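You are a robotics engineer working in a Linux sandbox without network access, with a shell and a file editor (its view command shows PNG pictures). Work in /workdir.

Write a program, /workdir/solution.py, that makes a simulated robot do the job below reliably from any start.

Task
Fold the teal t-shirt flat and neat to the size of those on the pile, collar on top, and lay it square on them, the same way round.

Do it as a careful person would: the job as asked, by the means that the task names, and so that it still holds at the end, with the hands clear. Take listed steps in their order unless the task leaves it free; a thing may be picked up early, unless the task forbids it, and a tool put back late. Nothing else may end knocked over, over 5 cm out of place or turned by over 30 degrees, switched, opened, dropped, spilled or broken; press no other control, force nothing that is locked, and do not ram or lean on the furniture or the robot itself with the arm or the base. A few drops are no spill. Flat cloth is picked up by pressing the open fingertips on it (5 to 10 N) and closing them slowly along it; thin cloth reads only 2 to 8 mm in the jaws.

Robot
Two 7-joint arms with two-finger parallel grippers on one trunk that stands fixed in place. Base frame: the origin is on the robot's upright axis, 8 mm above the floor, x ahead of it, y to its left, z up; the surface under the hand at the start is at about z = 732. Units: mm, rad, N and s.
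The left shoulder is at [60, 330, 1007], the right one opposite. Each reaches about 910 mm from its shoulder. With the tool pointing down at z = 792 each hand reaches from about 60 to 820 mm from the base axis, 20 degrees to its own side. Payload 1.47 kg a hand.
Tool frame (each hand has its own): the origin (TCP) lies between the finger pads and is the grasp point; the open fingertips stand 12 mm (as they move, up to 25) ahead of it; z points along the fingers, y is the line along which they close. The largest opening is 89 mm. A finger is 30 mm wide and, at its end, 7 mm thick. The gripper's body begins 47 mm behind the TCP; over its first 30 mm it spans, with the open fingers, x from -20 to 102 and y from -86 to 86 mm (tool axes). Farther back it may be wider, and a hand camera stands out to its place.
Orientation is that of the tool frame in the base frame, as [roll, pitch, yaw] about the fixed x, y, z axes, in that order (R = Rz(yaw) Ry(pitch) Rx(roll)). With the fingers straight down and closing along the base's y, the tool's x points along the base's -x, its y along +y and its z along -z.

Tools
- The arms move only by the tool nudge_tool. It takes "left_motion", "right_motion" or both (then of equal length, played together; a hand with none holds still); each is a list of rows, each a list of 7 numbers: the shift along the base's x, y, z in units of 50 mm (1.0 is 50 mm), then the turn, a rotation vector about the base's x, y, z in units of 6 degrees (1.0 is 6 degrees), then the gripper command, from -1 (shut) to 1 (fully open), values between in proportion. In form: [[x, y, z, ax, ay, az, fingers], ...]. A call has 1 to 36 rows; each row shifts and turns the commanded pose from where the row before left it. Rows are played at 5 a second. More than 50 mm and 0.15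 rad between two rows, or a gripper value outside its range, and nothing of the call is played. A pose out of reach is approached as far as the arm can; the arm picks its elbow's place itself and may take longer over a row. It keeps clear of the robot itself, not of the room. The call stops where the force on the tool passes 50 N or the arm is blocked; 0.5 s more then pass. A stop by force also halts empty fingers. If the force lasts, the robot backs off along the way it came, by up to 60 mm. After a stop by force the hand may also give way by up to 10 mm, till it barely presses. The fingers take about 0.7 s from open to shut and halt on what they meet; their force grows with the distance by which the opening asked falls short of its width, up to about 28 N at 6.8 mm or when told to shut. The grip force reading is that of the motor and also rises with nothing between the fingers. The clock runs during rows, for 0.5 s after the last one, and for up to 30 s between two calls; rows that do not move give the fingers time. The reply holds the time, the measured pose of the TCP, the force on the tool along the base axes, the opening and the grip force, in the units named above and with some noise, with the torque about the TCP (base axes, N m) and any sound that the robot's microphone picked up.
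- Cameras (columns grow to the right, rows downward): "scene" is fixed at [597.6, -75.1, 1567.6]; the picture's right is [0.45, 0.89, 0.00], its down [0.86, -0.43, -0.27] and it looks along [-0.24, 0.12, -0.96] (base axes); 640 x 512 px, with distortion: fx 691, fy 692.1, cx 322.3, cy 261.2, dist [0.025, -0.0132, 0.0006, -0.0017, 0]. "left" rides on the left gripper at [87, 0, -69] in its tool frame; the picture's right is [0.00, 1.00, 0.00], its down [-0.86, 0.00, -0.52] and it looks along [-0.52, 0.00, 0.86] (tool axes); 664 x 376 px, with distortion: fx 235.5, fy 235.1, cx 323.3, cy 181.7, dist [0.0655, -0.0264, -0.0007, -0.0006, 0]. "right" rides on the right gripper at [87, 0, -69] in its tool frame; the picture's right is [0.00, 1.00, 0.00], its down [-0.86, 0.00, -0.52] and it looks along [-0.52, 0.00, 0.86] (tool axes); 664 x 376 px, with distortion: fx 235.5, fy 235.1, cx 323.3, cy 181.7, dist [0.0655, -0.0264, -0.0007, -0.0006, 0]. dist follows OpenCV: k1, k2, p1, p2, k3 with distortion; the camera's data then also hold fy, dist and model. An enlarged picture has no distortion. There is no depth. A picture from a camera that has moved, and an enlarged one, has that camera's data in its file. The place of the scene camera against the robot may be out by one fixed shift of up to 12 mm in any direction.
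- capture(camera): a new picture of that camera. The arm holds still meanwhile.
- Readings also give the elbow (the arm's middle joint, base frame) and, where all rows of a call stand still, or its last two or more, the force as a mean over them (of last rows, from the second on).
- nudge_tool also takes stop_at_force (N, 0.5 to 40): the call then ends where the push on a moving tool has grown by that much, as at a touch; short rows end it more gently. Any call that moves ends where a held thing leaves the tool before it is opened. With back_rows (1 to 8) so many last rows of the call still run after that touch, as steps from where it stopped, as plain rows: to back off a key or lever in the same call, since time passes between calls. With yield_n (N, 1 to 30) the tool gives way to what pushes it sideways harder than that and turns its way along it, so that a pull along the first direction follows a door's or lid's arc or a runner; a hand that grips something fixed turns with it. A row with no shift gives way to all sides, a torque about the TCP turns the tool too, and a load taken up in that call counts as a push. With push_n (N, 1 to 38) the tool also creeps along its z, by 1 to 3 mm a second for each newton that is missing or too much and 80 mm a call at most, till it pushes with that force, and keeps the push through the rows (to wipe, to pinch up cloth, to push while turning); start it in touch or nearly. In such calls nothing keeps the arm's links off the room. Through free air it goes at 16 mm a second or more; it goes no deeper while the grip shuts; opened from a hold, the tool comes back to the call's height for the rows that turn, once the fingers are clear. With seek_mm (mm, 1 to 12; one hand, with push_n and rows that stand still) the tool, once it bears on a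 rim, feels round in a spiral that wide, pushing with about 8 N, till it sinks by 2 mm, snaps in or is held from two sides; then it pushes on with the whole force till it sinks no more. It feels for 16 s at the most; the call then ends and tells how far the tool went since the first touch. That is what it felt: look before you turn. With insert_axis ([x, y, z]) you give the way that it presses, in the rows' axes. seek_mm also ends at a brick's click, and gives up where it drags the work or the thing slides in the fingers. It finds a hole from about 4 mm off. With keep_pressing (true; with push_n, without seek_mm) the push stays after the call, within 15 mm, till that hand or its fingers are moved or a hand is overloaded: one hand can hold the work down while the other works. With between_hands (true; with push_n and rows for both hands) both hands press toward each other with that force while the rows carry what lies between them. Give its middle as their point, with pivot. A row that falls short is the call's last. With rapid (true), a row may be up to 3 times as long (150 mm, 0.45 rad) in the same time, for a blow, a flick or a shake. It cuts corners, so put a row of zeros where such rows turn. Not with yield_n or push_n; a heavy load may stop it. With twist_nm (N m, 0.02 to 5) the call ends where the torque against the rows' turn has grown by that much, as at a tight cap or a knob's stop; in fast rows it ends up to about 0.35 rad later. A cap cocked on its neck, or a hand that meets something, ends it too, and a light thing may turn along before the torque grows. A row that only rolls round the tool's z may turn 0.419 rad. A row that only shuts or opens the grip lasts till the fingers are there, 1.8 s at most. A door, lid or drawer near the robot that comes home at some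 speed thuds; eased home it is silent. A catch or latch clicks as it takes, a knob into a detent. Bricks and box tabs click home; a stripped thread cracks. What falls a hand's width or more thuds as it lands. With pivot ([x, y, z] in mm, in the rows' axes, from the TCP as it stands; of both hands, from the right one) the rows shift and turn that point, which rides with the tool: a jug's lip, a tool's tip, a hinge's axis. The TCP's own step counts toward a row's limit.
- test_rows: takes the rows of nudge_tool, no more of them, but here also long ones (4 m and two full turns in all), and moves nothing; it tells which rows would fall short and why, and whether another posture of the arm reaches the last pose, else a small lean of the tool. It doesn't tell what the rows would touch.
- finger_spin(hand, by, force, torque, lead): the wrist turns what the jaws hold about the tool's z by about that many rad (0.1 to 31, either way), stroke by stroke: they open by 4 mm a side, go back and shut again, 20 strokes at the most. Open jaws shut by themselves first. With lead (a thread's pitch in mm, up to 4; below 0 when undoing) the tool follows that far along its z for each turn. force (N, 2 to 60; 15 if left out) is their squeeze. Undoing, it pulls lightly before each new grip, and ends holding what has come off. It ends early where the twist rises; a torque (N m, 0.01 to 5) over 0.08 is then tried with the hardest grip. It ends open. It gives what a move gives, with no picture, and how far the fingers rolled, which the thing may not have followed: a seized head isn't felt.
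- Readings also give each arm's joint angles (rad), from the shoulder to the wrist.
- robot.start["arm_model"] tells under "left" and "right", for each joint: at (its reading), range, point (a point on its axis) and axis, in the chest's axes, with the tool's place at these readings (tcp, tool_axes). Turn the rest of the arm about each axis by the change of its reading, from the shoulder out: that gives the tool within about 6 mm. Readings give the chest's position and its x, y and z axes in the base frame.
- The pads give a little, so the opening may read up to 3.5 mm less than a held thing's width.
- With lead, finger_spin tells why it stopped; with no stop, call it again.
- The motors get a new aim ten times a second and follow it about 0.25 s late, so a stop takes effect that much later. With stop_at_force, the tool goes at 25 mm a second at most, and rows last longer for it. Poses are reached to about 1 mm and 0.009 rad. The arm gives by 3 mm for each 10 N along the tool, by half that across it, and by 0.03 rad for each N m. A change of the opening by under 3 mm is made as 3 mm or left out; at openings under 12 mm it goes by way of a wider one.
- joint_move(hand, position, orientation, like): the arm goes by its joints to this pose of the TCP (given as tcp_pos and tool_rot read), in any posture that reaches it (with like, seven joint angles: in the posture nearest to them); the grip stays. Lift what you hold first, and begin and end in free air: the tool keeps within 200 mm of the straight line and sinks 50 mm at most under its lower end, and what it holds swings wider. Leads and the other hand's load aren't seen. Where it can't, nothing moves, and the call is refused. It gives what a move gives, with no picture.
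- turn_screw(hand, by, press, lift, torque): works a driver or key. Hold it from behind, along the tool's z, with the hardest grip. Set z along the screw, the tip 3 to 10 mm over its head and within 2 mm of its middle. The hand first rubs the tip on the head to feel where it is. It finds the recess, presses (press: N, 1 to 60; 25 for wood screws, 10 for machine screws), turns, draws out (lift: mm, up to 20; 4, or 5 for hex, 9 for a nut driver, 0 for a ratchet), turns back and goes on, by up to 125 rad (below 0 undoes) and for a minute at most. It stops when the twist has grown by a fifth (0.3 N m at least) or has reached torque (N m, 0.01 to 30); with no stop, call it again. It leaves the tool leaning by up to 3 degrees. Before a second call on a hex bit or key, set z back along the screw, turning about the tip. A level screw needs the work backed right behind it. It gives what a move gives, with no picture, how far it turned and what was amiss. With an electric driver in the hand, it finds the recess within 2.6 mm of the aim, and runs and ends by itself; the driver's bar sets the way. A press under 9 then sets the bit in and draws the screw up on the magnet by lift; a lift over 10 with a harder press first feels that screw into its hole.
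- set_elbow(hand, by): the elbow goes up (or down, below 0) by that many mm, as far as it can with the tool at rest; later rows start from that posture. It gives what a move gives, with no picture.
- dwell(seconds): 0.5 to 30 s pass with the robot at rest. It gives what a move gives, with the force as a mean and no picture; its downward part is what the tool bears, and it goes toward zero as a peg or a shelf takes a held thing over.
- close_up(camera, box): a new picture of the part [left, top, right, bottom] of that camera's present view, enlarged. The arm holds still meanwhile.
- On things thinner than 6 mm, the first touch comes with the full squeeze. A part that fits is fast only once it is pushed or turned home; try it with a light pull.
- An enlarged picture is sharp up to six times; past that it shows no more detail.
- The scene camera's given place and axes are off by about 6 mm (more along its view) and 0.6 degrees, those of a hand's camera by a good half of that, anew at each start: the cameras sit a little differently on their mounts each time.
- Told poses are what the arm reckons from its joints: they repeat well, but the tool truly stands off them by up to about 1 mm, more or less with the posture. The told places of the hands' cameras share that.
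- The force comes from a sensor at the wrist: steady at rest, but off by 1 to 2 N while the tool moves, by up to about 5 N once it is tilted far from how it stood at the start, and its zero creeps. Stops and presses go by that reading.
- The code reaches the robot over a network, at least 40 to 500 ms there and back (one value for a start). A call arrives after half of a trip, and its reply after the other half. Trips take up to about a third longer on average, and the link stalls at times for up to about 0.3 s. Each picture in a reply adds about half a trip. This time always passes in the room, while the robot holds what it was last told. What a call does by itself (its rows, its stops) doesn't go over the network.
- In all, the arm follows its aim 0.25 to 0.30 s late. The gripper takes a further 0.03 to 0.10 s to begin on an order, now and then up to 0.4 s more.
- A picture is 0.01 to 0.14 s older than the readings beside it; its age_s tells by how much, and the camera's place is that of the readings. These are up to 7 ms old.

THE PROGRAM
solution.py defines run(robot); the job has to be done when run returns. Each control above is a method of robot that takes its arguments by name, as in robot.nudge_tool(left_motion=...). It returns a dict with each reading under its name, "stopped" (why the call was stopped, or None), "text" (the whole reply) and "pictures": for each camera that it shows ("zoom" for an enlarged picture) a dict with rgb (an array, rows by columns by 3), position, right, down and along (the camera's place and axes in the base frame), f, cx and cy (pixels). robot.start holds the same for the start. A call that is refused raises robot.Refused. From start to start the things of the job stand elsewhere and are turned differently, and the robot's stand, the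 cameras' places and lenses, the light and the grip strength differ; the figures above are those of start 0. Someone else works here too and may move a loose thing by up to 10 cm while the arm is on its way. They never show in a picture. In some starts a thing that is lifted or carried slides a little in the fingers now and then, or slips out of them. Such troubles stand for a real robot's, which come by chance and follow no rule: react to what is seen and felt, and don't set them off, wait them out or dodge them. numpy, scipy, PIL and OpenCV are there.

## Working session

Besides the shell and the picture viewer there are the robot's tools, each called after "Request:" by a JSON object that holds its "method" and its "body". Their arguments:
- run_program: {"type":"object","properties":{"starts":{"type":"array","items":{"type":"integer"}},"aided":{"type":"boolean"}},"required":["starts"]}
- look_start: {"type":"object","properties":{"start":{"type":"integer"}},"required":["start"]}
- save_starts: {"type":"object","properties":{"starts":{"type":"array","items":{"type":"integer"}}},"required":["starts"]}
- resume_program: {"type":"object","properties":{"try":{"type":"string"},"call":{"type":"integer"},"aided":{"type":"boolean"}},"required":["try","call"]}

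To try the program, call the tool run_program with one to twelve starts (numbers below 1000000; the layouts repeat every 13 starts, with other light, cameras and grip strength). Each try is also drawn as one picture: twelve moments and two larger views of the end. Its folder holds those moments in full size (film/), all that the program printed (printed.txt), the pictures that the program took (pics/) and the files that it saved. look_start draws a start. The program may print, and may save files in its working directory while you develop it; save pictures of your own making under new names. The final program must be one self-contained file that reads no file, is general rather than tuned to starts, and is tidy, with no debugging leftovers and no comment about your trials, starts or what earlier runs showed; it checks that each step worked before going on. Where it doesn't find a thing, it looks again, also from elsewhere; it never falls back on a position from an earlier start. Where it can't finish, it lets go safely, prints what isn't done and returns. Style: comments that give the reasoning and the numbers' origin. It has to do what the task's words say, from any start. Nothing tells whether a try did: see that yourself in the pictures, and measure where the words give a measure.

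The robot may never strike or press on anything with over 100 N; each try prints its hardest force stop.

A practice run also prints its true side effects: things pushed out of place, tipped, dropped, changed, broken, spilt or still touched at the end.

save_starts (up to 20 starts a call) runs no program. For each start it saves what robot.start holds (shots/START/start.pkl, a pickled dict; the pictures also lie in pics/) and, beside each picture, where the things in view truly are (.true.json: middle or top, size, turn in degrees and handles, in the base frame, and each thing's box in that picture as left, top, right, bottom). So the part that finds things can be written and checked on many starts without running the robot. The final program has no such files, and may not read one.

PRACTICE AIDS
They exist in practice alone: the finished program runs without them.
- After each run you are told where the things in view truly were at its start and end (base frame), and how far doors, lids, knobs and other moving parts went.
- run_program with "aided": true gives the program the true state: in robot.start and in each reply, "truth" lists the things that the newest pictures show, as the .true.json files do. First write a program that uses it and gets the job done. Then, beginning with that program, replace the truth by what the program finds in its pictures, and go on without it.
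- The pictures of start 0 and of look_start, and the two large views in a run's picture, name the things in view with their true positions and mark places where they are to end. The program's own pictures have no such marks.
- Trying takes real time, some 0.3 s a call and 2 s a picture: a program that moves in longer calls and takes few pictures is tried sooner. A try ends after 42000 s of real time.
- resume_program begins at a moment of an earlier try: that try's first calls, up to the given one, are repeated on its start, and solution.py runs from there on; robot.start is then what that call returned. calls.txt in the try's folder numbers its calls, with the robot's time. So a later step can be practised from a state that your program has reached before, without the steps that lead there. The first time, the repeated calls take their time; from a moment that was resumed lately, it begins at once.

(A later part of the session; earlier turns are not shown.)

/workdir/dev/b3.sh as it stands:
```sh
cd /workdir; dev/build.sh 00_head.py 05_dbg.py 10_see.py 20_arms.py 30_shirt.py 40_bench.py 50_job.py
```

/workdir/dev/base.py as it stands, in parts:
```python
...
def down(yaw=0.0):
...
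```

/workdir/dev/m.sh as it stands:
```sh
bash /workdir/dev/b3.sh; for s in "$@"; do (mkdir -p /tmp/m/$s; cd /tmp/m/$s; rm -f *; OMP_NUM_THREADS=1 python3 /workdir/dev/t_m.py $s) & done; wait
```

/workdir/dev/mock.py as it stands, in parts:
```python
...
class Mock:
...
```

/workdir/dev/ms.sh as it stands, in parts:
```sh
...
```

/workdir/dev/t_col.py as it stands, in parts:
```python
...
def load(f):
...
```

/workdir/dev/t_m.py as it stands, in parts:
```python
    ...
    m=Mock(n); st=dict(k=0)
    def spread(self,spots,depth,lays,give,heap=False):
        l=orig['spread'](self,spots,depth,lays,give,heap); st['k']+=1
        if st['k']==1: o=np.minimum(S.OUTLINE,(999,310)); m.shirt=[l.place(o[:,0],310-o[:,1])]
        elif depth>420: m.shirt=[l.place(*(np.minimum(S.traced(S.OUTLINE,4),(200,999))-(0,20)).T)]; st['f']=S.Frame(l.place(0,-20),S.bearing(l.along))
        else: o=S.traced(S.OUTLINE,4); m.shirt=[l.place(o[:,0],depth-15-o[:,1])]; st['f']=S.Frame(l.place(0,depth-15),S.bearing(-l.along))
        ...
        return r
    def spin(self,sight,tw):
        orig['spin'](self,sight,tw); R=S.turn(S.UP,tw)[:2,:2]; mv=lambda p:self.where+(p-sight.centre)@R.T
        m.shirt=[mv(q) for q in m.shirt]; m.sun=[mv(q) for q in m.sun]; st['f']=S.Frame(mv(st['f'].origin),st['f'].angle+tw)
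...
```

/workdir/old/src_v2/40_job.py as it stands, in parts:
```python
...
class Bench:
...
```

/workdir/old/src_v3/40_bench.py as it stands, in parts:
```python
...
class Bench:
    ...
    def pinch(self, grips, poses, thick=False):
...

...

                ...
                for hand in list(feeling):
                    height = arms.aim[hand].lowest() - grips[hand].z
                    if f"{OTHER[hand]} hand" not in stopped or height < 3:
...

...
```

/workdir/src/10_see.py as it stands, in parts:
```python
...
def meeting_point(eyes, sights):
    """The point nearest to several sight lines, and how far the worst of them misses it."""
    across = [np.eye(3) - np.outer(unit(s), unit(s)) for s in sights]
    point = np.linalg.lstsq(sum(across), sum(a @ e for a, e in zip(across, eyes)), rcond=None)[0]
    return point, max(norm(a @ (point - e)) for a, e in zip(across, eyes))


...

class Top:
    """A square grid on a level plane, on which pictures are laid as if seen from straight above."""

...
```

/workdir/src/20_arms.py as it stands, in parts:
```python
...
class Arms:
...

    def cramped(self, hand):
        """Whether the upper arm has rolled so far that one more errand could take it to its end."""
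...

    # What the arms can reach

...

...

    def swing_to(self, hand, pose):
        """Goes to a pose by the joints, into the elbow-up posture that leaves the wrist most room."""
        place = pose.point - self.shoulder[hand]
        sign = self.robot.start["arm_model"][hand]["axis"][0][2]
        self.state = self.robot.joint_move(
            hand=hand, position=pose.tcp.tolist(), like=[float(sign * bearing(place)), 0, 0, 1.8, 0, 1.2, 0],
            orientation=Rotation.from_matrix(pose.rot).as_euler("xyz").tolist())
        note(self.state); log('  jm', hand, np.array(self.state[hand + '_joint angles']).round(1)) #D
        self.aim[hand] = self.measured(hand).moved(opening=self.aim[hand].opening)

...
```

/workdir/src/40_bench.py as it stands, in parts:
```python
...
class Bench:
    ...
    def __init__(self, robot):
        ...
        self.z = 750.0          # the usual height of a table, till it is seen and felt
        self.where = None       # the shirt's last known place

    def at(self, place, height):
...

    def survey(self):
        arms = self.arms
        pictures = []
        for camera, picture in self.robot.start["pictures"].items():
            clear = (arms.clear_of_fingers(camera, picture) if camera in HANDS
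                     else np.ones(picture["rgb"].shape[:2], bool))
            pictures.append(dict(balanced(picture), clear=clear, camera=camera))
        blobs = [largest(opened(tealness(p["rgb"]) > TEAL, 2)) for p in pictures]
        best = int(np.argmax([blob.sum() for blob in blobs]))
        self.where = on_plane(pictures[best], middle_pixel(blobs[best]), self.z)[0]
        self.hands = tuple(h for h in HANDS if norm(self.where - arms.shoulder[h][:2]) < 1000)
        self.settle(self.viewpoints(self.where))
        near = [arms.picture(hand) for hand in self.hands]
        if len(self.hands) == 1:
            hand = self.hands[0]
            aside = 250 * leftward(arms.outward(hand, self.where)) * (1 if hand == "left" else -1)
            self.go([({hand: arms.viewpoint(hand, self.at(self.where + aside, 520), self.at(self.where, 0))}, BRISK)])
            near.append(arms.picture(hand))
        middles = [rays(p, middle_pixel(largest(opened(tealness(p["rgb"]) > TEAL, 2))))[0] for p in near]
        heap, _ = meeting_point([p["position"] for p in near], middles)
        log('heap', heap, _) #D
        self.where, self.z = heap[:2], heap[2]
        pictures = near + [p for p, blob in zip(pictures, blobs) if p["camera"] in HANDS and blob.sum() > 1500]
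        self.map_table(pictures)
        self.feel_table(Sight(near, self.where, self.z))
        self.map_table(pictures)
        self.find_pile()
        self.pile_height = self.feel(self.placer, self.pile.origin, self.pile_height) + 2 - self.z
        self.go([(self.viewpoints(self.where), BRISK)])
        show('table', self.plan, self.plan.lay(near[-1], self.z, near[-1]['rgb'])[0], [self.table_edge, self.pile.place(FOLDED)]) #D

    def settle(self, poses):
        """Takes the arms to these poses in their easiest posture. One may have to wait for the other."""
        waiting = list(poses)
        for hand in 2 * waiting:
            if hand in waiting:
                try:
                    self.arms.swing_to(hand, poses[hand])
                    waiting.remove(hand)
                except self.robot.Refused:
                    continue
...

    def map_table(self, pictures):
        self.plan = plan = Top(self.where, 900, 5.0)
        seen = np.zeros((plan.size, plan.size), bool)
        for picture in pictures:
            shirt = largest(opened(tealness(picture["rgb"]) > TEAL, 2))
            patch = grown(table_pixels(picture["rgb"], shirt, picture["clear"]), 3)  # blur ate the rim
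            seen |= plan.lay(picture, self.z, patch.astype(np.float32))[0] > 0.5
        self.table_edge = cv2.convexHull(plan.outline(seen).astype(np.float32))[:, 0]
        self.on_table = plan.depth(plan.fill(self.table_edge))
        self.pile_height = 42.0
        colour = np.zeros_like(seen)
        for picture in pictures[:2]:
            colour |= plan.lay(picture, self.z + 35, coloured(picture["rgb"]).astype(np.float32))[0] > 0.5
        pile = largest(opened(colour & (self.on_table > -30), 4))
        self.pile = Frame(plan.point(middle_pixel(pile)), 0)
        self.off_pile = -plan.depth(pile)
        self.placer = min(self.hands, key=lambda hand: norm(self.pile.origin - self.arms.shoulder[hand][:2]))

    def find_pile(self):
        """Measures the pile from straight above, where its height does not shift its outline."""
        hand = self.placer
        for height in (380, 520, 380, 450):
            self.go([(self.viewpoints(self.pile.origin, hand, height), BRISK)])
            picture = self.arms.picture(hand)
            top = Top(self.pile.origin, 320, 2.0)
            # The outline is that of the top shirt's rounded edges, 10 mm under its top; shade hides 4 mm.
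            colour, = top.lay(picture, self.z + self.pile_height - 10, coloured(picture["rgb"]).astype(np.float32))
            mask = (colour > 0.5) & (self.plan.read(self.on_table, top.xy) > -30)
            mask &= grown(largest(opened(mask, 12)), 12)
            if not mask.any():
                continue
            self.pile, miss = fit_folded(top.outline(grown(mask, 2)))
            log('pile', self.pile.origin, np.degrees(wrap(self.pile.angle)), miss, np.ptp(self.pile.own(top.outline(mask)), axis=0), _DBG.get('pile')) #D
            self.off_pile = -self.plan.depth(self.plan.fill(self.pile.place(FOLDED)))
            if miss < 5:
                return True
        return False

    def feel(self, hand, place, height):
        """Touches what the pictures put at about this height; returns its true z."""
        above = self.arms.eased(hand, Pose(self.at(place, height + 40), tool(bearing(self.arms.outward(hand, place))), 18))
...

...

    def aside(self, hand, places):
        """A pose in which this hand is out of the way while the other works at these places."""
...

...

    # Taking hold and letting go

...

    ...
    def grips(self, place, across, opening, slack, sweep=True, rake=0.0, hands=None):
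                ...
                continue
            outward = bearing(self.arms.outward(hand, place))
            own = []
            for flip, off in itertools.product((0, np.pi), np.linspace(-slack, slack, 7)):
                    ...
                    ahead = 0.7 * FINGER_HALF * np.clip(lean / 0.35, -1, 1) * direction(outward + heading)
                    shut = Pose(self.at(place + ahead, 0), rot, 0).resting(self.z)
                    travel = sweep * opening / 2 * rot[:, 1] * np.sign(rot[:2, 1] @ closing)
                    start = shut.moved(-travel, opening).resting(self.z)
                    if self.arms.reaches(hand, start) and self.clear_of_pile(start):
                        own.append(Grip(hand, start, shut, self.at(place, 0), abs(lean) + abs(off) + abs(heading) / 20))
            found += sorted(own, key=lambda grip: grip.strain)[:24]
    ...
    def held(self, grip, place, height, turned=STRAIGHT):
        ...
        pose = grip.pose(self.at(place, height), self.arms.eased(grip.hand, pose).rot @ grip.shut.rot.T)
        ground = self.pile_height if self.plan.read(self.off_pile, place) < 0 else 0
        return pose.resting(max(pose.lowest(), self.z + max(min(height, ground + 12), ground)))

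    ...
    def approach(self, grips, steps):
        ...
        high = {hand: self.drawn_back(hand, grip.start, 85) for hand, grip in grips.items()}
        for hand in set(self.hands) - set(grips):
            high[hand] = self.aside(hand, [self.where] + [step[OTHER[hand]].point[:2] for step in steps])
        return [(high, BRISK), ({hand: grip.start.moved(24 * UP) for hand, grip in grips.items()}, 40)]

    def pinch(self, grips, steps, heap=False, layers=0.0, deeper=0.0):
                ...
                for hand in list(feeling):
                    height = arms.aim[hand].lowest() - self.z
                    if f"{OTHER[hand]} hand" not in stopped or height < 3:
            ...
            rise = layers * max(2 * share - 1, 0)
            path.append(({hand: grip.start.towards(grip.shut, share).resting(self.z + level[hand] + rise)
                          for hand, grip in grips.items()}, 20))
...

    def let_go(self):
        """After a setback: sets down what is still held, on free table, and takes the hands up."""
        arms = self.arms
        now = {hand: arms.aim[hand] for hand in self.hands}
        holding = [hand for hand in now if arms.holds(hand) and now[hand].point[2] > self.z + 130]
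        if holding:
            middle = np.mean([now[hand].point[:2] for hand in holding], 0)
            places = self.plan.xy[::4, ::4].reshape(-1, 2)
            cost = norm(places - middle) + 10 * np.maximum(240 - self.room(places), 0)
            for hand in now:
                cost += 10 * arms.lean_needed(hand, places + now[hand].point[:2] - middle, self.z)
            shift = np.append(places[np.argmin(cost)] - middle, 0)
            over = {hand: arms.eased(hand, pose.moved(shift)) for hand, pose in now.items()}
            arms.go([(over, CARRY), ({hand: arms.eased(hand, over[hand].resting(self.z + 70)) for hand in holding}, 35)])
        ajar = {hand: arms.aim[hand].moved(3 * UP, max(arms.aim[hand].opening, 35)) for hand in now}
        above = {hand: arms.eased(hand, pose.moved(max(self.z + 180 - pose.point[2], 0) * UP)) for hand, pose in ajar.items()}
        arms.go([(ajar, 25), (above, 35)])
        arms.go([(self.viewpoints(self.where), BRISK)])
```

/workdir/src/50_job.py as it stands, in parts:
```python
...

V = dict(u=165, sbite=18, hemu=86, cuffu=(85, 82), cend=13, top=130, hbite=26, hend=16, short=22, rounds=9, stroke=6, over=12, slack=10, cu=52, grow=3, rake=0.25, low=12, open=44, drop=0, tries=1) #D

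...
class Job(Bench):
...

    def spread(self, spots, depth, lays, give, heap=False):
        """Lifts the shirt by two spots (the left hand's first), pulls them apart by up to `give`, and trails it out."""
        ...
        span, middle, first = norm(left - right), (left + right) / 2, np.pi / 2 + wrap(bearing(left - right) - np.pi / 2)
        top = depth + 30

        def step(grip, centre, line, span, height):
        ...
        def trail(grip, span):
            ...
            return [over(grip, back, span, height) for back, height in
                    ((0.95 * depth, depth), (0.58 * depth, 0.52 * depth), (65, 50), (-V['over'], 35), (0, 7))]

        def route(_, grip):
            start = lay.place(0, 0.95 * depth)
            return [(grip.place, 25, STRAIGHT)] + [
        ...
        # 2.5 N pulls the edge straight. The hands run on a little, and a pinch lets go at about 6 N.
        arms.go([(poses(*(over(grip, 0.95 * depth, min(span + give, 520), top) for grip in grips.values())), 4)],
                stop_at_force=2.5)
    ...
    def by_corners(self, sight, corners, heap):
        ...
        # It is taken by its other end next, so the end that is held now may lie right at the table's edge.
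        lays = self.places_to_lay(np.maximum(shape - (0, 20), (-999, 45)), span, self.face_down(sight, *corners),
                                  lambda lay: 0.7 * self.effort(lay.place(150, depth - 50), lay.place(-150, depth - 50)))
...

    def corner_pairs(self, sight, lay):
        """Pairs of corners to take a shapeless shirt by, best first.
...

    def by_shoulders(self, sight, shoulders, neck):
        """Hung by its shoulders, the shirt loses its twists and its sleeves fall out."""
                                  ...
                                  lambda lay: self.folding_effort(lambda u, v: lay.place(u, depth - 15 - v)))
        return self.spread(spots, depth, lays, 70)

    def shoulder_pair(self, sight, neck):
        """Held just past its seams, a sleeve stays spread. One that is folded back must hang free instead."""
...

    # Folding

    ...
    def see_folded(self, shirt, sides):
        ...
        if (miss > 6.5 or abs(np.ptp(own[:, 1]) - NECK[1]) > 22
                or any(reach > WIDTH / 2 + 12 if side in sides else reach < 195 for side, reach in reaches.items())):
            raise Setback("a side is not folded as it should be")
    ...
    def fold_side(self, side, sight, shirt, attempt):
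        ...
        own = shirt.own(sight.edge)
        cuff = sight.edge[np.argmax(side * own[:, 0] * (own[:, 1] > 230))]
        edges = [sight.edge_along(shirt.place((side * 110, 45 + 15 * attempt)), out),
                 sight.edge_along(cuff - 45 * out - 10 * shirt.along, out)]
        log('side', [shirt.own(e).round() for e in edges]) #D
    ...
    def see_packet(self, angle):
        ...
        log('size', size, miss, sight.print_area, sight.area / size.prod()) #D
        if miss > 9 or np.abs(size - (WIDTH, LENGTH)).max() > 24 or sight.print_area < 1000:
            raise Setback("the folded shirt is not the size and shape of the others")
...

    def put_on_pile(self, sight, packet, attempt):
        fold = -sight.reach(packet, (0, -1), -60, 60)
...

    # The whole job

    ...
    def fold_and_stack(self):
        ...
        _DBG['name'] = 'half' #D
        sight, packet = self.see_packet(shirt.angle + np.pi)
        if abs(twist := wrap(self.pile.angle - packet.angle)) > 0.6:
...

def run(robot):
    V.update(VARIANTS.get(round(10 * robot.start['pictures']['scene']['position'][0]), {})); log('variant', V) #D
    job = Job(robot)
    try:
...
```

View /workdir/view/o.png

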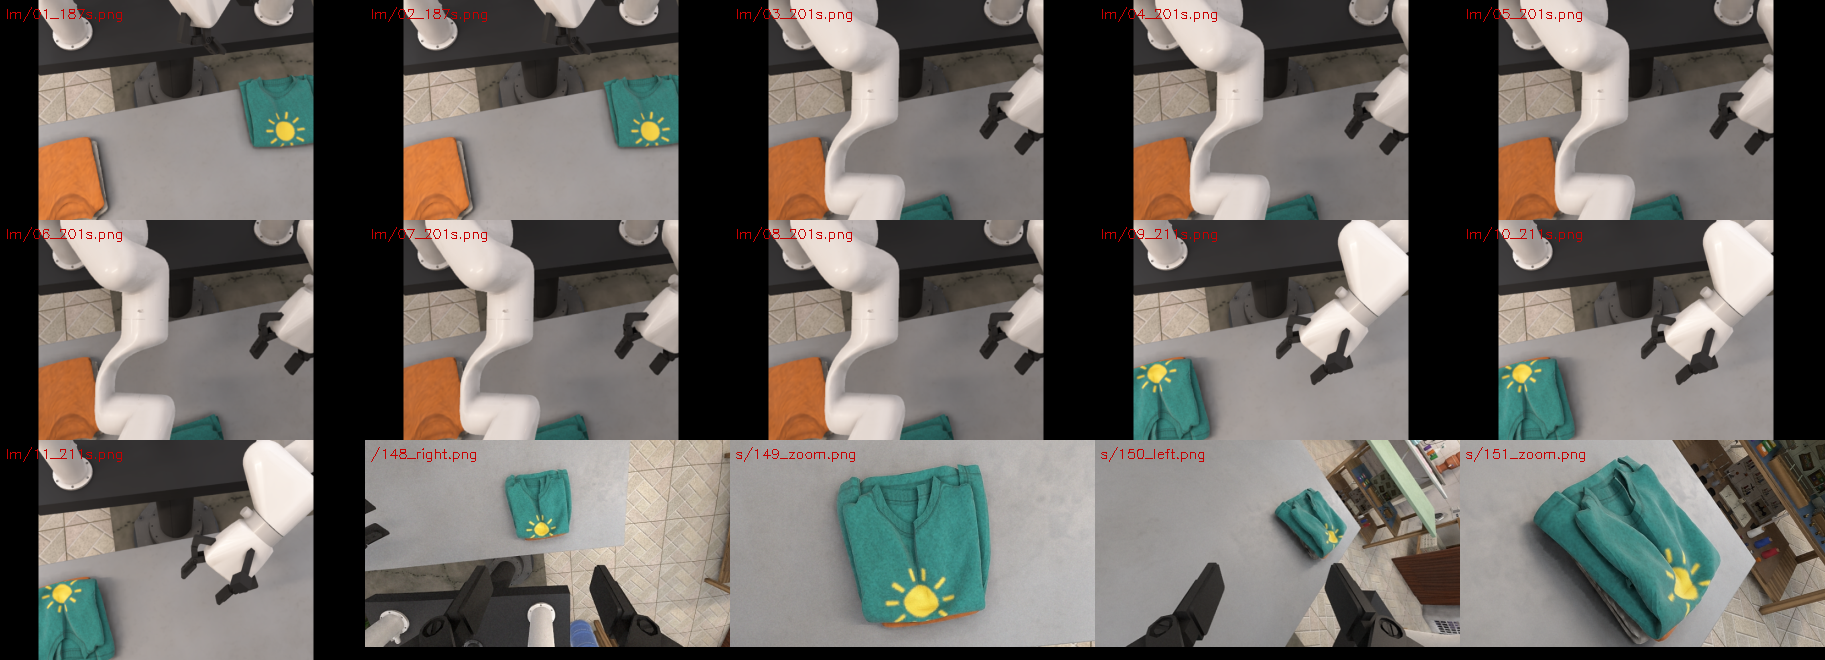

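```bash
cd /workdir
python3 - <<'E'
import re
def sub(f,a,b,n=1):
    s=open(f).read(); assert s.count(a)>=1,(f,a); open(f,'w').write(s.replace(a,b) if n==0 else s.replace(a,b,n))
def between(f,a,b,new):
    s=open(f).read(); i=s.index(a); j=s.index(b,i) if b else len(s); open(f,'w').write(s[:i]+new+s[j:])
A,B,J,SE='src/20_arms.py','src/40_bench.py','src/50_job.py','src/10_see.py'
between(A,'    def cramped(','    # What the arms','''    def easy_posture(self, hand, pose):
        """Joint angles near those that reach a pose with the elbow up, which leaves every joint most room."""
        sign = self.robot.start["arm_model"][hand]["axis"][0][2]
        return [float(sign * bearing(pose.point - self.shoulder[hand])), 0, 0, 1.8, 0, 1.2, 0]

    def cramped(self, hand):
        """Whether the elbow has swung so far aside that one more errand could take a joint to its end."""
        off = np.subtract(self.state[hand + "_joint angles"], self.easy_posture(hand, self.aim[hand]))
        return np.abs(off[[0, 2]]).max() > 1.0

''')
between(A,'    def swing_to(','        note(self.state); log(\'  jm','''    def swing_to(self, hand, pose):
        """Goes to a pose by the joints, into the easy posture."""
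        self.state = self.robot.joint_move(
            hand=hand, position=pose.tcp.tolist(), like=self.easy_posture(hand, pose),
            orientation=Rotation.from_matrix(pose.rot).as_euler("xyz").tolist())
''')
sub(SE,'''class Top:''','''def shirt_pixels(picture):
    return largest(opened(tealness(picture["rgb"]) > TEAL, 2))


class Top:''')
between(B,'    def survey(self):','    def settle(','''    def survey(self):
        """Finds the shirt, the table's height and edges, and the pile."""
        arms = self.arms
        first = {camera: balanced(picture) for camera, picture in self.robot.start["pictures"].items()}
        pictures = [dict(first[hand], clear=arms.clear_of_fingers(hand, first[hand])) for hand in HANDS]
        self.search(first.values())
        self.hands = tuple(hand for hand in HANDS if norm(self.where - arms.shoulder[hand][:2]) < 1000)
        if not self.hands:
            raise GiveUp("the shirt is out of reach")
        self.settle(self.viewpoints(self.where))
        near = [arms.picture(hand) for hand in self.hands]
        if len(near) == 1:
            near.append(self.look_beside(250 if self.hands == ("left",) else -250))
        # Two sight lines to the heap give a first height, close enough to start feeling for the table.
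        heap = meeting_point([p["position"] for p in near], [rays(p, middle_pixel(shirt_pixels(p)))[0] for p in near])
        log('heap', heap) #D
        self.where, self.z = heap[:2], heap[2]
        self.map_table(pictures + near)
        self.spot_pile(near)
        self.feel_table(Sight(near, self.where, self.z))
        for aside in (0, -300, 300):
            if aside:
                near.append(self.look_beside(aside))
            self.map_table(pictures + near)
            if self.spot_pile(near) and self.measure_pile():
                break
        else:
            raise GiveUp("there is no pile of folded shirts in view")
        self.pile_height = self.feel(self.nearer(self.pile.origin), self.pile.origin, self.pile_height) + 2 - self.z
        show('table', self.plan, self.plan.lay(near[-1], self.z, near[-1]['rgb'])[0], [self.table_edge, self.pile.place(FOLDED)]) #D

    def nearer(self, place):
        return min(self.hands, key=lambda hand: norm(place - self.arms.shoulder[hand][:2]))

    def look_down(self, place, height=520):
        """One picture from straight above a place."""
        hand = self.nearer(place)
        self.arms.go([(self.viewpoints(place, hand, height), BRISK)])
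        return self.arms.picture(hand)

    def look_beside(self, left):
        return self.look_down(self.where + left * leftward(unit(self.where)))

    def search(self, pictures=()):
        """Finds the shirt roughly: in these pictures, or else by looking all round the robot."""
        around = (self.look_down(620 * direction(angle)) for angle in np.radians((0, -45, -90, -20, 20, 45, 90)))
        for picture in itertools.chain(sorted(pictures, key=lambda p: -shirt_pixels(p).sum()), around):
            pixels = shirt_pixels(picture)
            if pixels.sum() > 1500:  # half of the heap, from 0.7 m
                self.where = on_plane(picture, middle_pixel(pixels), self.z)[0]
                return
        raise GiveUp("there is no teal shirt in view")

''')
sub(SE,'''    """The point nearest to several sight lines, and how far the worst of them misses it."""''','''    """The point nearest to several sight lines."""''')
sub(SE,'''    point = np.linalg.lstsq(sum(across), sum(a @ e for a, e in zip(across, eyes)), rcond=None)[0]
    return point, max(norm(a @ (point - e)) for a, e in zip(across, eyes))''','''    return np.linalg.lstsq(sum(across), sum(a @ e for a, e in zip(across, eyes)), rcond=None)[0]''')
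between(B,'    def map_table(','    def feel(','''    def map_table(self, pictures):
        self.plan = plan = Top(self.where, 900, 5.0)
        seen = np.zeros((plan.size, plan.size), bool)
        for picture in pictures:
            shirt = shirt_pixels(picture)
            if shirt.sum() > 1500:
                patch = grown(table_pixels(picture["rgb"], shirt, picture["clear"]), 3)  # blur ate the rim
                seen |= plan.lay(picture, self.z, patch.astype(np.float32))[0] > 0.5
        if not seen.any():
            raise GiveUp("the shirt does not lie on a table")
        self.table_edge = cv2.convexHull(plan.outline(seen).astype(np.float32))[:, 0]
        self.on_table = plan.depth(plan.fill(self.table_edge))
        self.off_pile = np.full(seen.shape, 999.0)

    def pile_colour(self, top, picture):
        """Where a picture shows the pile's top shirt. Its outline is that of its rounded edges, 10 mm down."""
        _, printed = cloth_score(picture["rgb"])
        colour = coloured(picture["rgb"]) & ~grown(printed, 3) & picture["clear"]
        return ((top.lay(picture, self.z + self.pile_height - 10, colour.astype(np.float32))[0] > 0.5)
                & (self.plan.read(self.on_table, top.xy) > -30))

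    def spot_pile(self, pictures):
        """Finds the pile roughly: the largest patch on the table that has a strong colour but is not the shirt."""
        pile = largest(opened(np.any([self.pile_colour(self.plan, picture) for picture in pictures], 0), 4))
        if pile.any():
            self.pile = Frame(self.plan.point(middle_pixel(pile)), 0)
            self.off_pile = -self.plan.depth(pile)
        return pile.any()

    def measure_pile(self):
        """Measures the pile from straight above, where its height does not shift its outline."""
        place = self.pile.origin
        for height in (380, 520, 380, 450):
            top = Top(place, 320, 2.0)
            mask = self.pile_colour(top, self.look_down(place, height))
            mask &= grown(largest(opened(mask, 12)), 12)
            if not mask.any():
                continue
            pile, miss = fit_folded(top.outline(grown(mask, 2)))  # shade hides its outer 4 mm
            place = pile.origin
            log('pile', pile.origin, np.degrees(wrap(pile.angle)), miss, np.ptp(pile.own(top.outline(mask)), axis=0), _DBG.get('pile')) #D
            if miss < 5:
                self.pile, self.off_pile = pile, -self.plan.depth(self.plan.fill(pile.place(FOLDED)))
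                return True
        return False

    def pile_moved(self, picture, margin):
        """Whether a picture shows the pile beyond its known outline, or bare table within it."""
        top = Top(self.pile.origin, 260, 4.0)
        colour = opened(self.pile_colour(top, picture), 3)
        shown = picture["clear"] & ~grown(cloth_score(picture["rgb"])[0] > TEAL, 6) & (picture["rgb"].min(2) > 90)
        bare = ~colour & (top.lay(picture, self.z + self.pile_height - 10, shown.astype(np.float32))[0] > 0.99)
        off = self.plan.read(self.off_pile, top.xy)
        beyond = ndimage.binary_propagation(colour & (off < 0), mask=colour) & (off > margin)
        log('pile moved?', top.area(beyond), top.area(bare & (off < -margin))) #D
        return top.area(beyond | bare & (off < -margin)) > 1000  # a strip of 5 mm along one side

''')
sub(B,'''        self.where = None       # the shirt's last known place
''','''        self.pile_height = 42.0  # likewise for a pile of two shirts
        self.where = None       # the shirt's last known place
        self.pile = None        # the frame of the pile's top shirt
        self.plan = None        # the grid for these two maps of distances:
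        self.on_table = self.off_pile = None
''')
between(B,'    def aside(','    # Taking hold','''    def ground(self, place):
        return self.pile_height if self.plan.read(self.off_pile, place) < 0 else 0

    def aside(self, busy, places):
        """The pose, by hand, that keeps an idle hand out of the way while the busy ones work at these places."""
        poses = {}
        for hand in set(self.hands) - set(busy):
            side = 1 if hand == "left" else -1
            point = self.at((420, side * max(np.max(side * np.asarray(places)[:, 1]) + 350, 330)), 400)
            poses[hand] = self.arms.eased(hand, Pose(point, tool(bearing(self.arms.outward(hand, point)), 0.3), WIDE))
        return poses

    def viewpoints(self, place, only=None, height=520):
        """Poses that look at a place: from both sides, or with only one hand from straight above."""
        hands = [only] if only else self.hands
        views = self.aside(hands, [place])
        for hand in hands:
            eye = place + (len(hands) - 1) * np.array([-40, 200 if hand == "left" else -200])
            views[hand] = self.arms.viewpoint(hand, self.at(eye, height), self.at(place, 0))
        return views

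    def look(self, height=4, only=None):
        """Looks at the shirt, whose edges lie at about this height, till all of it is in view."""
        sight = None
        for _ in range(3):
            views = self.viewpoints(self.where, only)
            if any(norm(self.arms.aim[hand].point - pose.point) > 50 for hand, pose in views.items()):
                self.arms.go([(views, BRISK)])
            self.settle({hand: pose for hand, pose in views.items() if self.arms.cramped(hand)})
            pictures = {hand: self.arms.picture(hand) for hand in ([only] if only else self.hands)}
            try:
                sight = Sight(pictures.values(), self.where, self.z + height)
            except Setback:
                self.search()
                continue
            self.where = sight.centre
            if sight.whole:
                break
        if sight is None:
            raise GiveUp("the shirt is not on the table")
        record(self, sight, list(pictures.values())[0], only or self.hands[0], height) #D
        if not only and self.pile_moved(pictures[self.nearer(self.pile.origin)], 30):
            self.measure_pile()
        return sight

''')
sub(B,'''            outward = bearing(self.arms.outward(hand, place))
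            own = []''','''            outward, spot = bearing(self.arms.outward(hand, place)), self.at(place, self.ground(place))
            own = []''')
sub(B,'''rot, 0).resting(self.z)
                    travel''','''rot, 0).resting(spot[2])
                    travel''')
sub(B,'''opening).resting(self.z)
                    if self.arms.reaches(hand, start) and self.clear_of_pile(start):
                        own.append(Grip(hand, start, shut, self.at(place, 0),''','''opening).resting(spot[2])
                    if self.arms.reaches(hand, start) and (spot[2] > self.z or self.clear_of_pile(start)):
                        own.append(Grip(hand, start, shut, spot,''')
sub(B,'''        ground = self.pile_height if self.plan.read(self.off_pile, place) < 0 else 0
''','''        ground = self.ground(place)
''')
sub(B,'''        for hand in set(self.hands) - set(grips):
            high[hand] = self.aside(hand, [self.where] + [step[OTHER[hand]].point[:2] for step in steps])
''','''        high.update(self.aside(grips, [self.where] + [pose.point[:2] for step in steps for pose in step.values()]))
''')
sub(B,'height = arms.aim[hand].lowest() - self.z','height = arms.aim[hand].lowest() - grips[hand].z')
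sub(B,'.resting(self.z + level[hand] + rise)','.resting(grip.z + level[hand] + rise)')
between(B,'    def spin(','    def let_go(','''    def free_place(self, near, radius, cost):
        """The place with this much room round it that is nearest, counting cost(places) as distance."""
        places = self.plan.xy[::2, ::2].reshape(-1, 2)
        return places[np.argmin(norm(places - near) + 10 * np.maximum(radius - self.room(places), 0) + cost(places))]

    def slide(self, sight, goal, twist):
        """Lays one hand's open fingertips on the folded shirt, slides it to the goal and turns it there."""
        arms = self.arms
        options = []
        for hand, by in itertools.product(self.hands, (twist, twist - np.sign(twist) * 2 * np.pi)):
            first = bearing(arms.outward(hand, goal)) - by / 2
            places = np.linspace(sight.centre, goal, 3)[[0, 1, 2, 2, 2, 2, 2]]
            poses = [Pose(self.at(place, 0), tool(first + by * share), WIDE)
                     for place, share in zip(places, (0, 0, 0, 0.25, 0.5, 0.75, 1))]
            options.append((abs(by) + max(arms.stretch(hand, pose) for pose in poses) / 100, hand, poses))
        for _, hand, poses in sorted(options, key=lambda option: option[0]):
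            path = [({hand: poses[0].resting(self.z + 140), **self.aside([hand], [sight.centre, goal])}, BRISK),
                    ({hand: poses[0].resting(self.z + 30)}, 35)]
            if arms.can(path + [({hand: pose.resting(self.z + 8)}, 20) for pose in poses]):
                break
        else:
            raise OutOfReach("no hand can turn the shirt where it lies")
        self.go(path)
        # The pads grip cloth far better than the table does, so a light touch takes all of it along.
        arms.go([({hand: poses[0].resting(self.z + 1)}, 4)], stop_at_force=3.5)
        level = arms.aim[hand].lowest()
        self.where = goal
        log('spin', hand, sight.centre, goal, level - self.z) #D
        self.go([({hand: pose.resting(level)}, 20) for pose in poses[1:]] + self.rise({hand: poses[-1].resting(level)}))
        _DBG['name'] = 'spun' #D

''')
between(B,'    def let_go(',None,'''    def let_go(self):
        """Sets down what is held, on free table in easy reach, opens the hands and takes them up."""
        arms = self.arms
        now = {hand: arms.aim[hand] for hand in self.hands}
        holding = [hand for hand in now if arms.holds(hand) and now[hand].point[2] > self.z + 130]
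        if holding:
            middle = np.mean([now[hand].point[:2] for hand in holding], 0)
            goal = self.free_place(middle, 240, lambda places: 10 * sum(
                arms.lean_needed(hand, places + offset, self.z) for hand in now for offset in (0, now[hand].point[:2] - middle)))
            over = {hand: arms.eased(hand, pose.moved(np.append(goal - middle, 0))) for hand, pose in now.items()}
            arms.go([(over, CARRY), ({hand: arms.eased(hand, over[hand].resting(self.z + 70)) for hand in holding}, 35)])
            self.where = goal
        ajar = {hand: arms.aim[hand].moved(3 * UP, max(arms.aim[hand].opening, 35)) for hand in now}
        above = {hand: self.drawn_back(hand, pose, max(self.z + 180 - pose.point[2], 0)) for hand, pose in ajar.items()}
        arms.go([(ajar, 25), (above, 35)])
        views = self.viewpoints(self.where)
        arms.go([(views, BRISK)])
        self.settle(views)


''')
# ---- job
sub(J,"V = dict(u=165, sbite=18, hemu=86, cuffu=(85, 82), cend=13, top=130, hbite=26, hend=16, short=22, rounds=9, stroke=6, over=12, slack=10, cu=52, grow=3, rake=0.25, low=12, open=44, drop=0, tries=1) #D",
 "V = dict(u=165, sbite=18, hemu=88, cuffu=(87, 85), cend=16, top=130, hbite=26, hend=16, short=26, rounds=9, stroke=25, over=12, slack=10, cu=52, grow=6, rake=0.25, low=12, open=44, margin=35, tries=1, back=1.06, sag=55, behind=20, one=False, lift=45, obite=40, ov=0.5, mess=None) #D")
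sub(J,'def spread(self, spots, depth, lays, give, heap=False):','def spread(self, spots, depth, lays, give, heap=False, back=0.95):')
sub(J,'''        top = depth + 30
''','''        top, run = depth + 30, back * depth
''')
sub(J,'((0.95 * depth, depth), (0.58 * depth, 0.52 * depth), (65, 50)','((run, depth), (run - 0.37 * depth, 0.52 * depth), (run - 0.95 * depth + 65, 50)')
sub(J,'start = lay.place(0, 0.95 * depth)','start = lay.place(0, run)')
sub(J,'over(grip, 0.95 * depth, min(','over(grip, run, min(')
sub(J,'return self.spread(spots, depth, lays, 70)',"return self.spread(spots, depth, lays, 70, back=V['back'])")
sub(J,'''        lays = self.places_to_lay(np.maximum(shape - (0, 20), (-999, 45)), span,''','''        lays = self.places_to_lay(np.maximum(shape - (0, 20), (-999, 30 if span == 270 else 0)), span,''')
between(J,'    def corner_pairs(','    def by_shoulders(','''    def corner_pairs(self, sight, trailing):
        """Pairs of corners to take a shapeless shirt by, best first.

        What hung lowest, and now trails, is the shirt's other end, so taking its two corners soon leads to the hem."""
        pairs = sorted(itertools.combinations([tip for tip, _ in sight.tips()], 2), key=lambda pair: -norm(pair[0] - pair[1]))
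        if trailing is not None:
            pairs.insert(0, [sight.edge[np.argmax(sight.edge @ (trailing + side * leftward(trailing)))] for side in (0.8, -0.8)])
        return [(a, b) for a, b in pairs if norm(a - b) > 120][:6]

''')
between(J,'    def shoulder_pair(','    # Folding','''    def fetch(self, sight):
        """Lifts the shirt with one hand, by whatever corner it reaches, and sets it down in easy reach."""
        for corner in sorted((tip for tip, _ in sight.tips()), key=self.effort):
            inward = sight.inward(corner)
            if V['mess'] is not None: corner = sight.centre + V['mess']; V['mess'] = None #D
            with contextlib.suppress(OutOfReach):
                grips, steps = self.choose(
                    [self.grips(corner + 25 * inward, leftward(inward), 50, 1.35, sweep=False)],
                    lambda _, grip: [(place, height, STRAIGHT) for place, height in ((grip.place, 80), (sight.centre, 520))])
                self.pinch(grips, steps, heap=True)
                self.go([(step, CARRY) for step in steps])
                return self.let_go()
        raise GiveUp("the hands cannot get to the shirt")

    def open_out(self, sight, ways):
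        """Spreads the shirt in the first of these ways that is in reach; returns that way and where the shirt trails."""
        for step, pair, more in ways:
            _DBG['name'] = step.__name__[3:]; log('by', _DBG['name']) #D
            with contextlib.suppress(OutOfReach):
                return step, step(sight, pair if self.hands_for(*pair) == HANDS else pair[::-1], more).along
        _DBG['name'] = 'fetch'; log('by fetch') #D
        self.fetch(sight)
        return self.fetch, None

    def flatten(self):
        """Gets the shirt flat and face down where it can be folded; returns the sight of it and its frame."""
        trailing, hung = None, 0
        for _ in range(V['rounds']):
            sight, ways = self.look(), []
            if neck := sight.neck():
                shirt, miss = fit_outline(sight.edge, BODY_TRACE, [Frame(neck.place((0, -NECK[1])), neck.angle)])
                effort = self.folding_effort(lambda u, v: shirt.place((u, v)))
                log('flat?', miss, min(sight.reach(shirt, (side, 0), 200, 380) for side in (1, -1)), effort, sight.area, self.room(shirt.place(OUTLINE)).min()) #D
                # A flat body misses its outline by 2 to 3 mm, one with a tucked corner by 4. What hanging does not cure
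                # is put up with in the end. A curled sleeve does no harm, as it ends up inside the folds.
                if (miss < 2.8 + 0.7 * hung and sight.print_area < 300
                        and effort < 250 and self.room(shirt.place(OUTLINE)).min() > -10):
                    return sight, shirt
                trailing = -neck.along
                if hung < 4:
                    ways.append((self.by_shoulders, sight.beside(neck, V['u']), neck))
            ways += [(self.by_corners, pair, trailing is None) for pair in self.corner_pairs(sight, trailing)]
            if V['mess'] is not None: ways = [] #D
            try:
                step, trailing = self.open_out(sight, ways)
                hung = hung + 1 if step == self.by_shoulders else 0
            except Setback as setback:
                log('setback', setback) #D
                self.let_go()
                trailing = None
        self.look() #D
        raise GiveUp("the shirt would not lie flat")

''')
sub(J,'else reach < 195 for','else reach < 150 for')
sub(J,'''        cuff = sight.edge[np.argmax(side * own[:, 0] * (own[:, 1] > 230))]
        edges = [sight.edge_along(shirt.place((side * 110, 45 + 15 * attempt)), out),
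                 sight.edge_along(cuff - 45 * out - 10 * shirt.along, out)]''','''        cuff = own[np.argmax(side * own[:, 0] * (own[:, 1] > 230))]
        edges = [sight.edge_along(shirt.place((side * 110, v)), out) for v in (45 + 15 * attempt, np.clip(cuff[1] - 10, 295, 345))]''')
sub(J,"if miss > 9 or np.abs(size - (WIDTH, LENGTH)).max() > 24 or","if sight.area < 0.85 * size.prod() or np.abs(size - (WIDTH, LENGTH)).max() > 24 or")
between(J,'    def put_on_pile(','    # The whole job','''    def carry_to_pile(self, sight, packet, attempt):
        fold = -sight.reach(packet, (0, -1), -60, 60)
        length = sight.reach(packet, (0, 1), -70, 70) - fold
        drop = 412 - length - V['margin']
        edges = [sight.edge_along(packet.place((side * 50, fold + drop)), side * packet.across) for side in (1, -1)]
        packet = Frame(packet.place((packet.own(np.mean(edges, 0))[0], fold)), packet.angle)
        goal = Frame(self.pile.place((0, -length / 2 - 3)), self.pile.angle)
        twist, half, height = wrap(goal.angle - packet.angle), norm(edges[0] - edges[1]) / 2, self.pile_height
        log('packet', length, 2 * half, np.degrees(twist)) #D

        def route(number, grip):
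            u = (V['cu'] + V['grow']) * (1 - 2 * number)
            steps = [(packet.place((u, drop * np.cos(a) + 25 * np.sin(a))), 10 + drop * np.sin(a), STRAIGHT) for a in (0.15, 0.6, 1.1)]
            for share in (0, 0.33, 0.66, 1):
                frame = Frame(packet.place((0, 20)) * (1 - share) + goal.place((0, -V['behind'])) * share, packet.angle + twist * share)
                steps.append((frame.place((u, 0)), drop + height + 35, turn(UP, twist * share)))
            return steps + [(goal.place((u, drop * np.cos(a) - V['behind'] * np.sin(a))), height + V['low'] + (drop - V['sag']) * np.sin(a), turn(UP, twist))
                            for a in (1.57, 1.1, 0.7, 0.35, 0.12, 0)]

        grips, steps = self.choose([self.edge_grips(edge, -side * packet.across, half - V['cu'], 0.4, rake=V['rake'])
                                    for side, edge in zip((1, -1), edges)], route)
        self.pinch(grips, steps, layers=3, deeper=0.7 * attempt)
        self.go([(step, 35) for step in steps[:7]])
        self.check_hold(grips)
        if attempt < 2 and self.pile_moved(self.arms.picture(self.nearer(goal.origin)), 12):
            self.go([(step, 30) for step in steps[5::-1]] + self.release(steps[0], [packet.across, -packet.across], V['stroke'], V['open']))
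            self.measure_pile()
            raise Setback("the pile has been moved")
        self.go([(step, 30) for step in steps[7:]])
        self.where = self.pile.origin
        self.go(self.release(steps[-1], [goal.across, -goal.across], V['stroke'], V['open']))

    def draw_onto_pile(self, sight, packet, attempt):
        """With one hand: takes the side next to the pile by its middle, and draws the shirt up over the pile's edge."""
        side = -np.sign(self.pile.own(sight.centre)[0])
        own = packet.own(sight.edge)
        packet = Frame(packet.place((own.min(0) + own.max(0)) / 2), packet.angle)
        edge = sight.edge_along(packet.place((0, (V['ov'] - 0.5) * LENGTH - 8)), side * packet.across)
        twist = turn(UP, wrap(self.pile.angle - packet.angle))

        def route(_, grip):
            u, v = packet.own(grip.place)
            high = self.pile_height + V['lift']
            return [(grip.place + 10 * side * packet.across, 30, STRAIGHT)] + [
                (self.pile.place((u - side * back, v)), height, twist) for back, height in
                ((215, high), (100, high), (50, high - 12), (15, self.pile_height + 20), (0, self.pile_height + V['low']))]

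        grips, steps = self.choose([self.edge_grips(edge, -side * packet.across, V['obite'], 0.3, rake=V['rake'])], route)
        self.pinch(grips, steps, layers=3, deeper=0.7 * attempt)
        self.go([(step, 25) for step in steps[:2]])
        spy(self, 'drag1', steps[1]) #D
        self.check_hold(grips)
        self.go([(step, 25) for step in steps[2:3]]); spy(self, 'drag2', steps[2]) #D
        self.go([(step, 25) for step in steps[2:]])
        self.where = self.pile.origin
        self.go(self.release(steps[-1], [side * self.pile.across], V['stroke'], V['open']))

    def stack(self, sight, packet):
        def see():
            return self.see_packet(self.pile.angle)

        # Turned, its corners sweep 145 mm. The arms work best together straight ahead of the trunk.
        goal = self.free_place(sight.centre, 160, lambda places: (len(self.hands) - 1) * places[:, 1] ** 2 / 250)
        self.slide(sight, goal, wrap(self.pile.angle - packet.angle))
        self.measure_pile()
        seen = see()
        try:
            if V['one']: raise OutOfReach #D
            self.insist(self.carry_to_pile, seen, see)
        except OutOfReach:
            sight, packet = see()
            beside = self.pile.place((np.sign(self.pile.own(sight.centre)[0]) * (WIDTH + 90), -10))
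            self.slide(sight, beside, wrap(self.pile.angle - packet.angle))
            self.insist(self.draw_onto_pile, see(), see)

    def see_stacked(self):
        _DBG['name'] = 'placed' #D
        sight = self.look(self.pile_height + 10, self.nearer(self.pile.origin))
        own = self.pile.own(sight.edge)
        log('placed', own.min(0), own.max(0), sight.area / np.ptp(own, axis=0).prod()) #D
        side_view(self, self.nearer(self.pile.origin)) #D

''')
between(J,"        sight, packet = self.see_packet(shirt.angle + np.pi)","\n\ndef run(",'''        self.stack(*self.see_packet(shirt.angle + np.pi))
        self.see_stacked()
''')
open('src/05_dbg.py','a').write('''def spy(job, name, step):
    hand = OTHER[list(step)[0]]
    if hand not in job.hands: return
    target = list(step.values())[0].point - 40 * UP
    eye = job.at((min(target[0], 520) - 150, target[1] + 380), 330)
    job.arms.go([({hand: job.arms.viewpoint(hand, eye, target)}, BRISK)])
    p = job.arms.picture(hand); c = project(p, target[None])[0]; r = 150 * p['f'] / norm(target - p['position'])
    cv2.imwrite(f"z{_DBG['n']:02d}_x{name}.jpg", job.arms.picture(hand, [int(v) for v in (max(c[0]-1.3*r, 0), max(c[1]-r, 0), min(c[0]+1.3*r, 663), min(c[1]+r, 375))])['rgb'][..., ::-1])


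''')
s=open('dev/t_m.py').read()
s=s.replace("'spin'","'slide'").replace("def spread(self,spots,depth,lays,give,heap=False):","def spread(self,spots,depth,lays,give,heap=False,**k):").replace("(self,spots,depth,lays,give,heap);","(self,spots,depth,lays,give,heap,**k);").replace("def spin(self,sight,tw):","def spin(self,sight,goal,tw):").replace("(self,sight,tw);","(self,sight,goal,tw);").replace("J.spin","J.slide")
open('dev/t_m.py','w').write(s)
E
cat > dev/ed.py <<'E'
def sub(f,a,b,n=1):
    s=open(f).read(); assert s.count(a)>=1,(f,a); open(f,'w').write(s.replace(a,b) if n==0 else s.replace(a,b,n))
def between(f,a,b,new):
    s=open(f).read(); i=s.index(a); j=s.index(b,i) if b else len(s); open(f,'w').write(s[:i]+new+s[j:])
A,B,J,SE,SH,H='src/20_arms.py','src/40_bench.py','src/50_job.py','src/10_see.py','src/30_shirt.py','src/00_head.py'
E
time bash dev/m.sh 0 8 10 11 13 3 2>&1 | tail -30; bash dev/ms.sh 0 8 10 11 13 3; grep -h "pile moved" /tmp/m/{0,8,10,11,13,3}/log.txt | awk '{print $(NF-1), $NF}' | sort | uniq -c
```

```text
1559 solution.py
== 0  lay [357, 89] 90.0 [1. 0.] 267.87  placed [-96, -118] [96, 113] 0.96  0.8 1.38 1.05 0.88 2.08 0.75 
== 8  lay [442, 137] 90.0 [1. 0.] 265.79  placed [-96, -118] [96, 113] 0.96  1.49 1.98 1.59 1.48 4.23 1.37 
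== 10  lay [402, 17] 80.0 [ 0.98 -0.17] 265.56  no way [48, 48] 0 0 ] placed [-96, -118] [96, 113] 0.95  1.32 1.59 1.07 1.26 3.03 0.32 
== 11  lay [665, 257] 90.0 [-1.  0.] 299.6  no way [31, 24] 0 0  placed [-95, -118] [96, 113] 0.96  1.04 1.27 1.02 0.85 1.89 2.33 0.67 
== 13  lay [254, -19] 90.0 [1. 0.] 266.68  placed [-96, -118] [95, 113] 0.96  0.58 0.89 0.58 0.58 1.06 1.0 
== 3  lay [226, -1] 90.0 [1. 0.] 266.71  placed [-96, -118] [96, 113] 0.96  0.5 0.79 0.52 0.52 0.99 0.65 
     50 0.0 0.0
real	0m17.965s
user	0m32.557s
sys	0m2.254s
```

```bash
cd /workdir && sed -i 's/np.minimum(S.traced(S.OUTLINE,4),(200,999))-(0,20)/np.minimum(S.traced(S.OUTLINE,4),(200,999))*(0.93,1)-(0,20)/' dev/t_m.py && bash dev/m.sh 0 8 10 11 13 3 2>&1 | tail -30; bash dev/ms.sh 0 8 10 11 13 3; V="dict(one=True,mess=(10,20))" bash dev/m.sh 1 5 2>&1 | tail; bash dev/ms.sh 1 5
cat > dev/t_pm.py <<'E'
import sys,glob,pickle,json,numpy as np,cv2,os; sys.path.insert(0,'/workdir'); os.chdir('/tmp'); import solution as S
S.log=lambda *a:print(*[int(x) for x in a[1:]],end=' | ')
for s in (0,1,3,5,6,12,13):
    d=f'/workdir/runs/021_start{s}'; o=pickle.load(open(d+'/over.pkl','rb')); st=pickle.load(open(d+'/s02.pkl','rb'))
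    b=S.Bench.__new__(S.Bench); b.z=st['z']; b.pile_height=st['pile_height']; b.plan=S.Top(st['where'],900,5.); b.on_table=b.plan.depth(b.plan.fill(st['table']))
    for sh in ((0,0),(25,0),(-25,0),(0,25),(90,0),(-90,0)):
        b.pile=S.Frame(o['pile'][0]+sh,o['pile'][1]); b.off_pile=-b.plan.depth(b.plan.fill(b.pile.place(S.FOLDED))); b.pile_moved(o['pics'][0],12)
    b.pile=S.Frame(*o['pile']); b.off_pile=-b.plan.depth(b.plan.fill(b.pile.place(S.FOLDED))); print('  far: ',end='')
    for f in sorted(glob.glob(d+'/pics/*_right.png'))[2:9]:
        p=json.load(open(f[:-3]+'json')); p['rgb']=cv2.imread(f)[...,::-1].copy(); p=S.balanced(p); p['clear']=np.ones(p['rgb'].shape[:2],bool); b.pile_moved(p,30)
    print()
E
python3 dev/t_pm.py
```

```text
1559 solution.py
== 0  lay [747, 59] 80.0 [-0.98  0.17] 294.17 ] placed [-96, -118] [96, 113] 0.96  0.8 1.38 1.13 1.19 1.34 3.32 0.75 
== 8  lay [787, 122] 90.0 [-1.  0.] 294.19  placed [-96, -118] [96, 113] 0.96  1.49 1.98 1.9 1.86 1.42 4.3 1.37 
== 10  lay [792, -43] 90.0 [-1.  0.] 293.27  no way [48, 48] 0 0 ] placed [-96, -118] [96, 113] 0.95  1.32 1.59 1.54 1.37 1.59 3.92 0.32 
== 11  lay [695, 242] 90.0 [-1.  0.] 293.62  placed [-95, -118] [96, 113] 0.96  1.04 1.27 1.08 0.89 1.87 2.76 0.72 
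== 13  lay [644, -4] 90.0 [-1.  0.] 294.19  placed [-96, -118] [95, 113] 0.96  0.58 0.89 0.7 0.75 0.74 1.17 1.0 
== 3  lay [616, -1] 90.0 [-1.  0.] 294.19  placed [-96, -118] [96, 113] 0.96  0.5 0.79 0.64 0.62 0.66 1.1 0.66 
1559 solution.py
== 1  lay [718, 77] 90.0 [-1.  0.] 296.06 ] placed [-95, -118] [96, 113] 0.96  0.65 0.99 1.29 0.98 1.18 0.98 2.62 0.15 
== 5  lay [706, 40] 90.0 [-1.  0.] 294.19 ] placed [-96, -118] [96, 113] 0.96  0.59 1.27 1.13 0.86 1.03 0.92 2.48 0.2 
0 0 | 608 112 | 0 592 | 112 1792 | 10752 0 | 0 3328 |   far: 0 0 | 0 0 | 0 0 | 0 0 | 0 0 | 0 0 | 0 0 | 
0 0 | 64 336 | 0 512 | 0 944 | 7376 0 | 1712 2640 |   far: 0 0 | 0 0 | 0 0 | 0 0 | 0 0 | 0 0 | 0 0 | 
0 64 | 768 64 | 0 2672 | 208 2080 | 11408 0 | 0 7920 |   far: 0 0 | 0 0 | 0 0 | 0 0 | 0 0 | 0 0 | 0 0 | 
0 0 | 784 64 | 0 816 | 208 1568 | 11424 0 | 0 1456 |   far: 0 0 | 0 0 | 0 0 | 0 0 | 0 0 | 0 0 | 0 0 | 
0 160 | 496 384 | 0 2528 | 160 2480 | 11248 64 | 16 10736 |   far: 0 0 | 0 0 | 0 0 | 0 0 | 0 0 | 0 0 | 0 0 | 
0 16 | 864 0 | 0 3184 | 48 1696 | 11840 0 | 0 9008 |   far: 0 0 | 0 0 | 0 0 | 0 0 | 0 0 | 0 0 | 0 0 | 
0 144 | 336 272 | 0 624 | 384 2192 | 10912 16 | 0 2352 |   far: 0 0 | 0 0 | 0 0 | 0 0 | 0 0 | 0 0 | 0 0 | 
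```

```bash
cd /workdir && bash dev/b3.sh && python3 -c "
import sys; sys.path.insert(0,'dev'); import variants
D={0:{},1:dict(sag=25,behind=50),3:dict(mess=(-30,20)),4:dict(behind=45,stroke=38),5:dict(one=True),6:dict(mess=(20,-50),sag=70,behind=40),7:dict(margin=30,short=22,grow=10),8:{},9:dict(one=True,lift=30),10:dict(lift=60),11:dict(sag=70,low=6),13:dict(low=6,stroke=38,behind=35)}
variants.add(list(D),list(D.values()))"
```

```text
1559 solution.py
```

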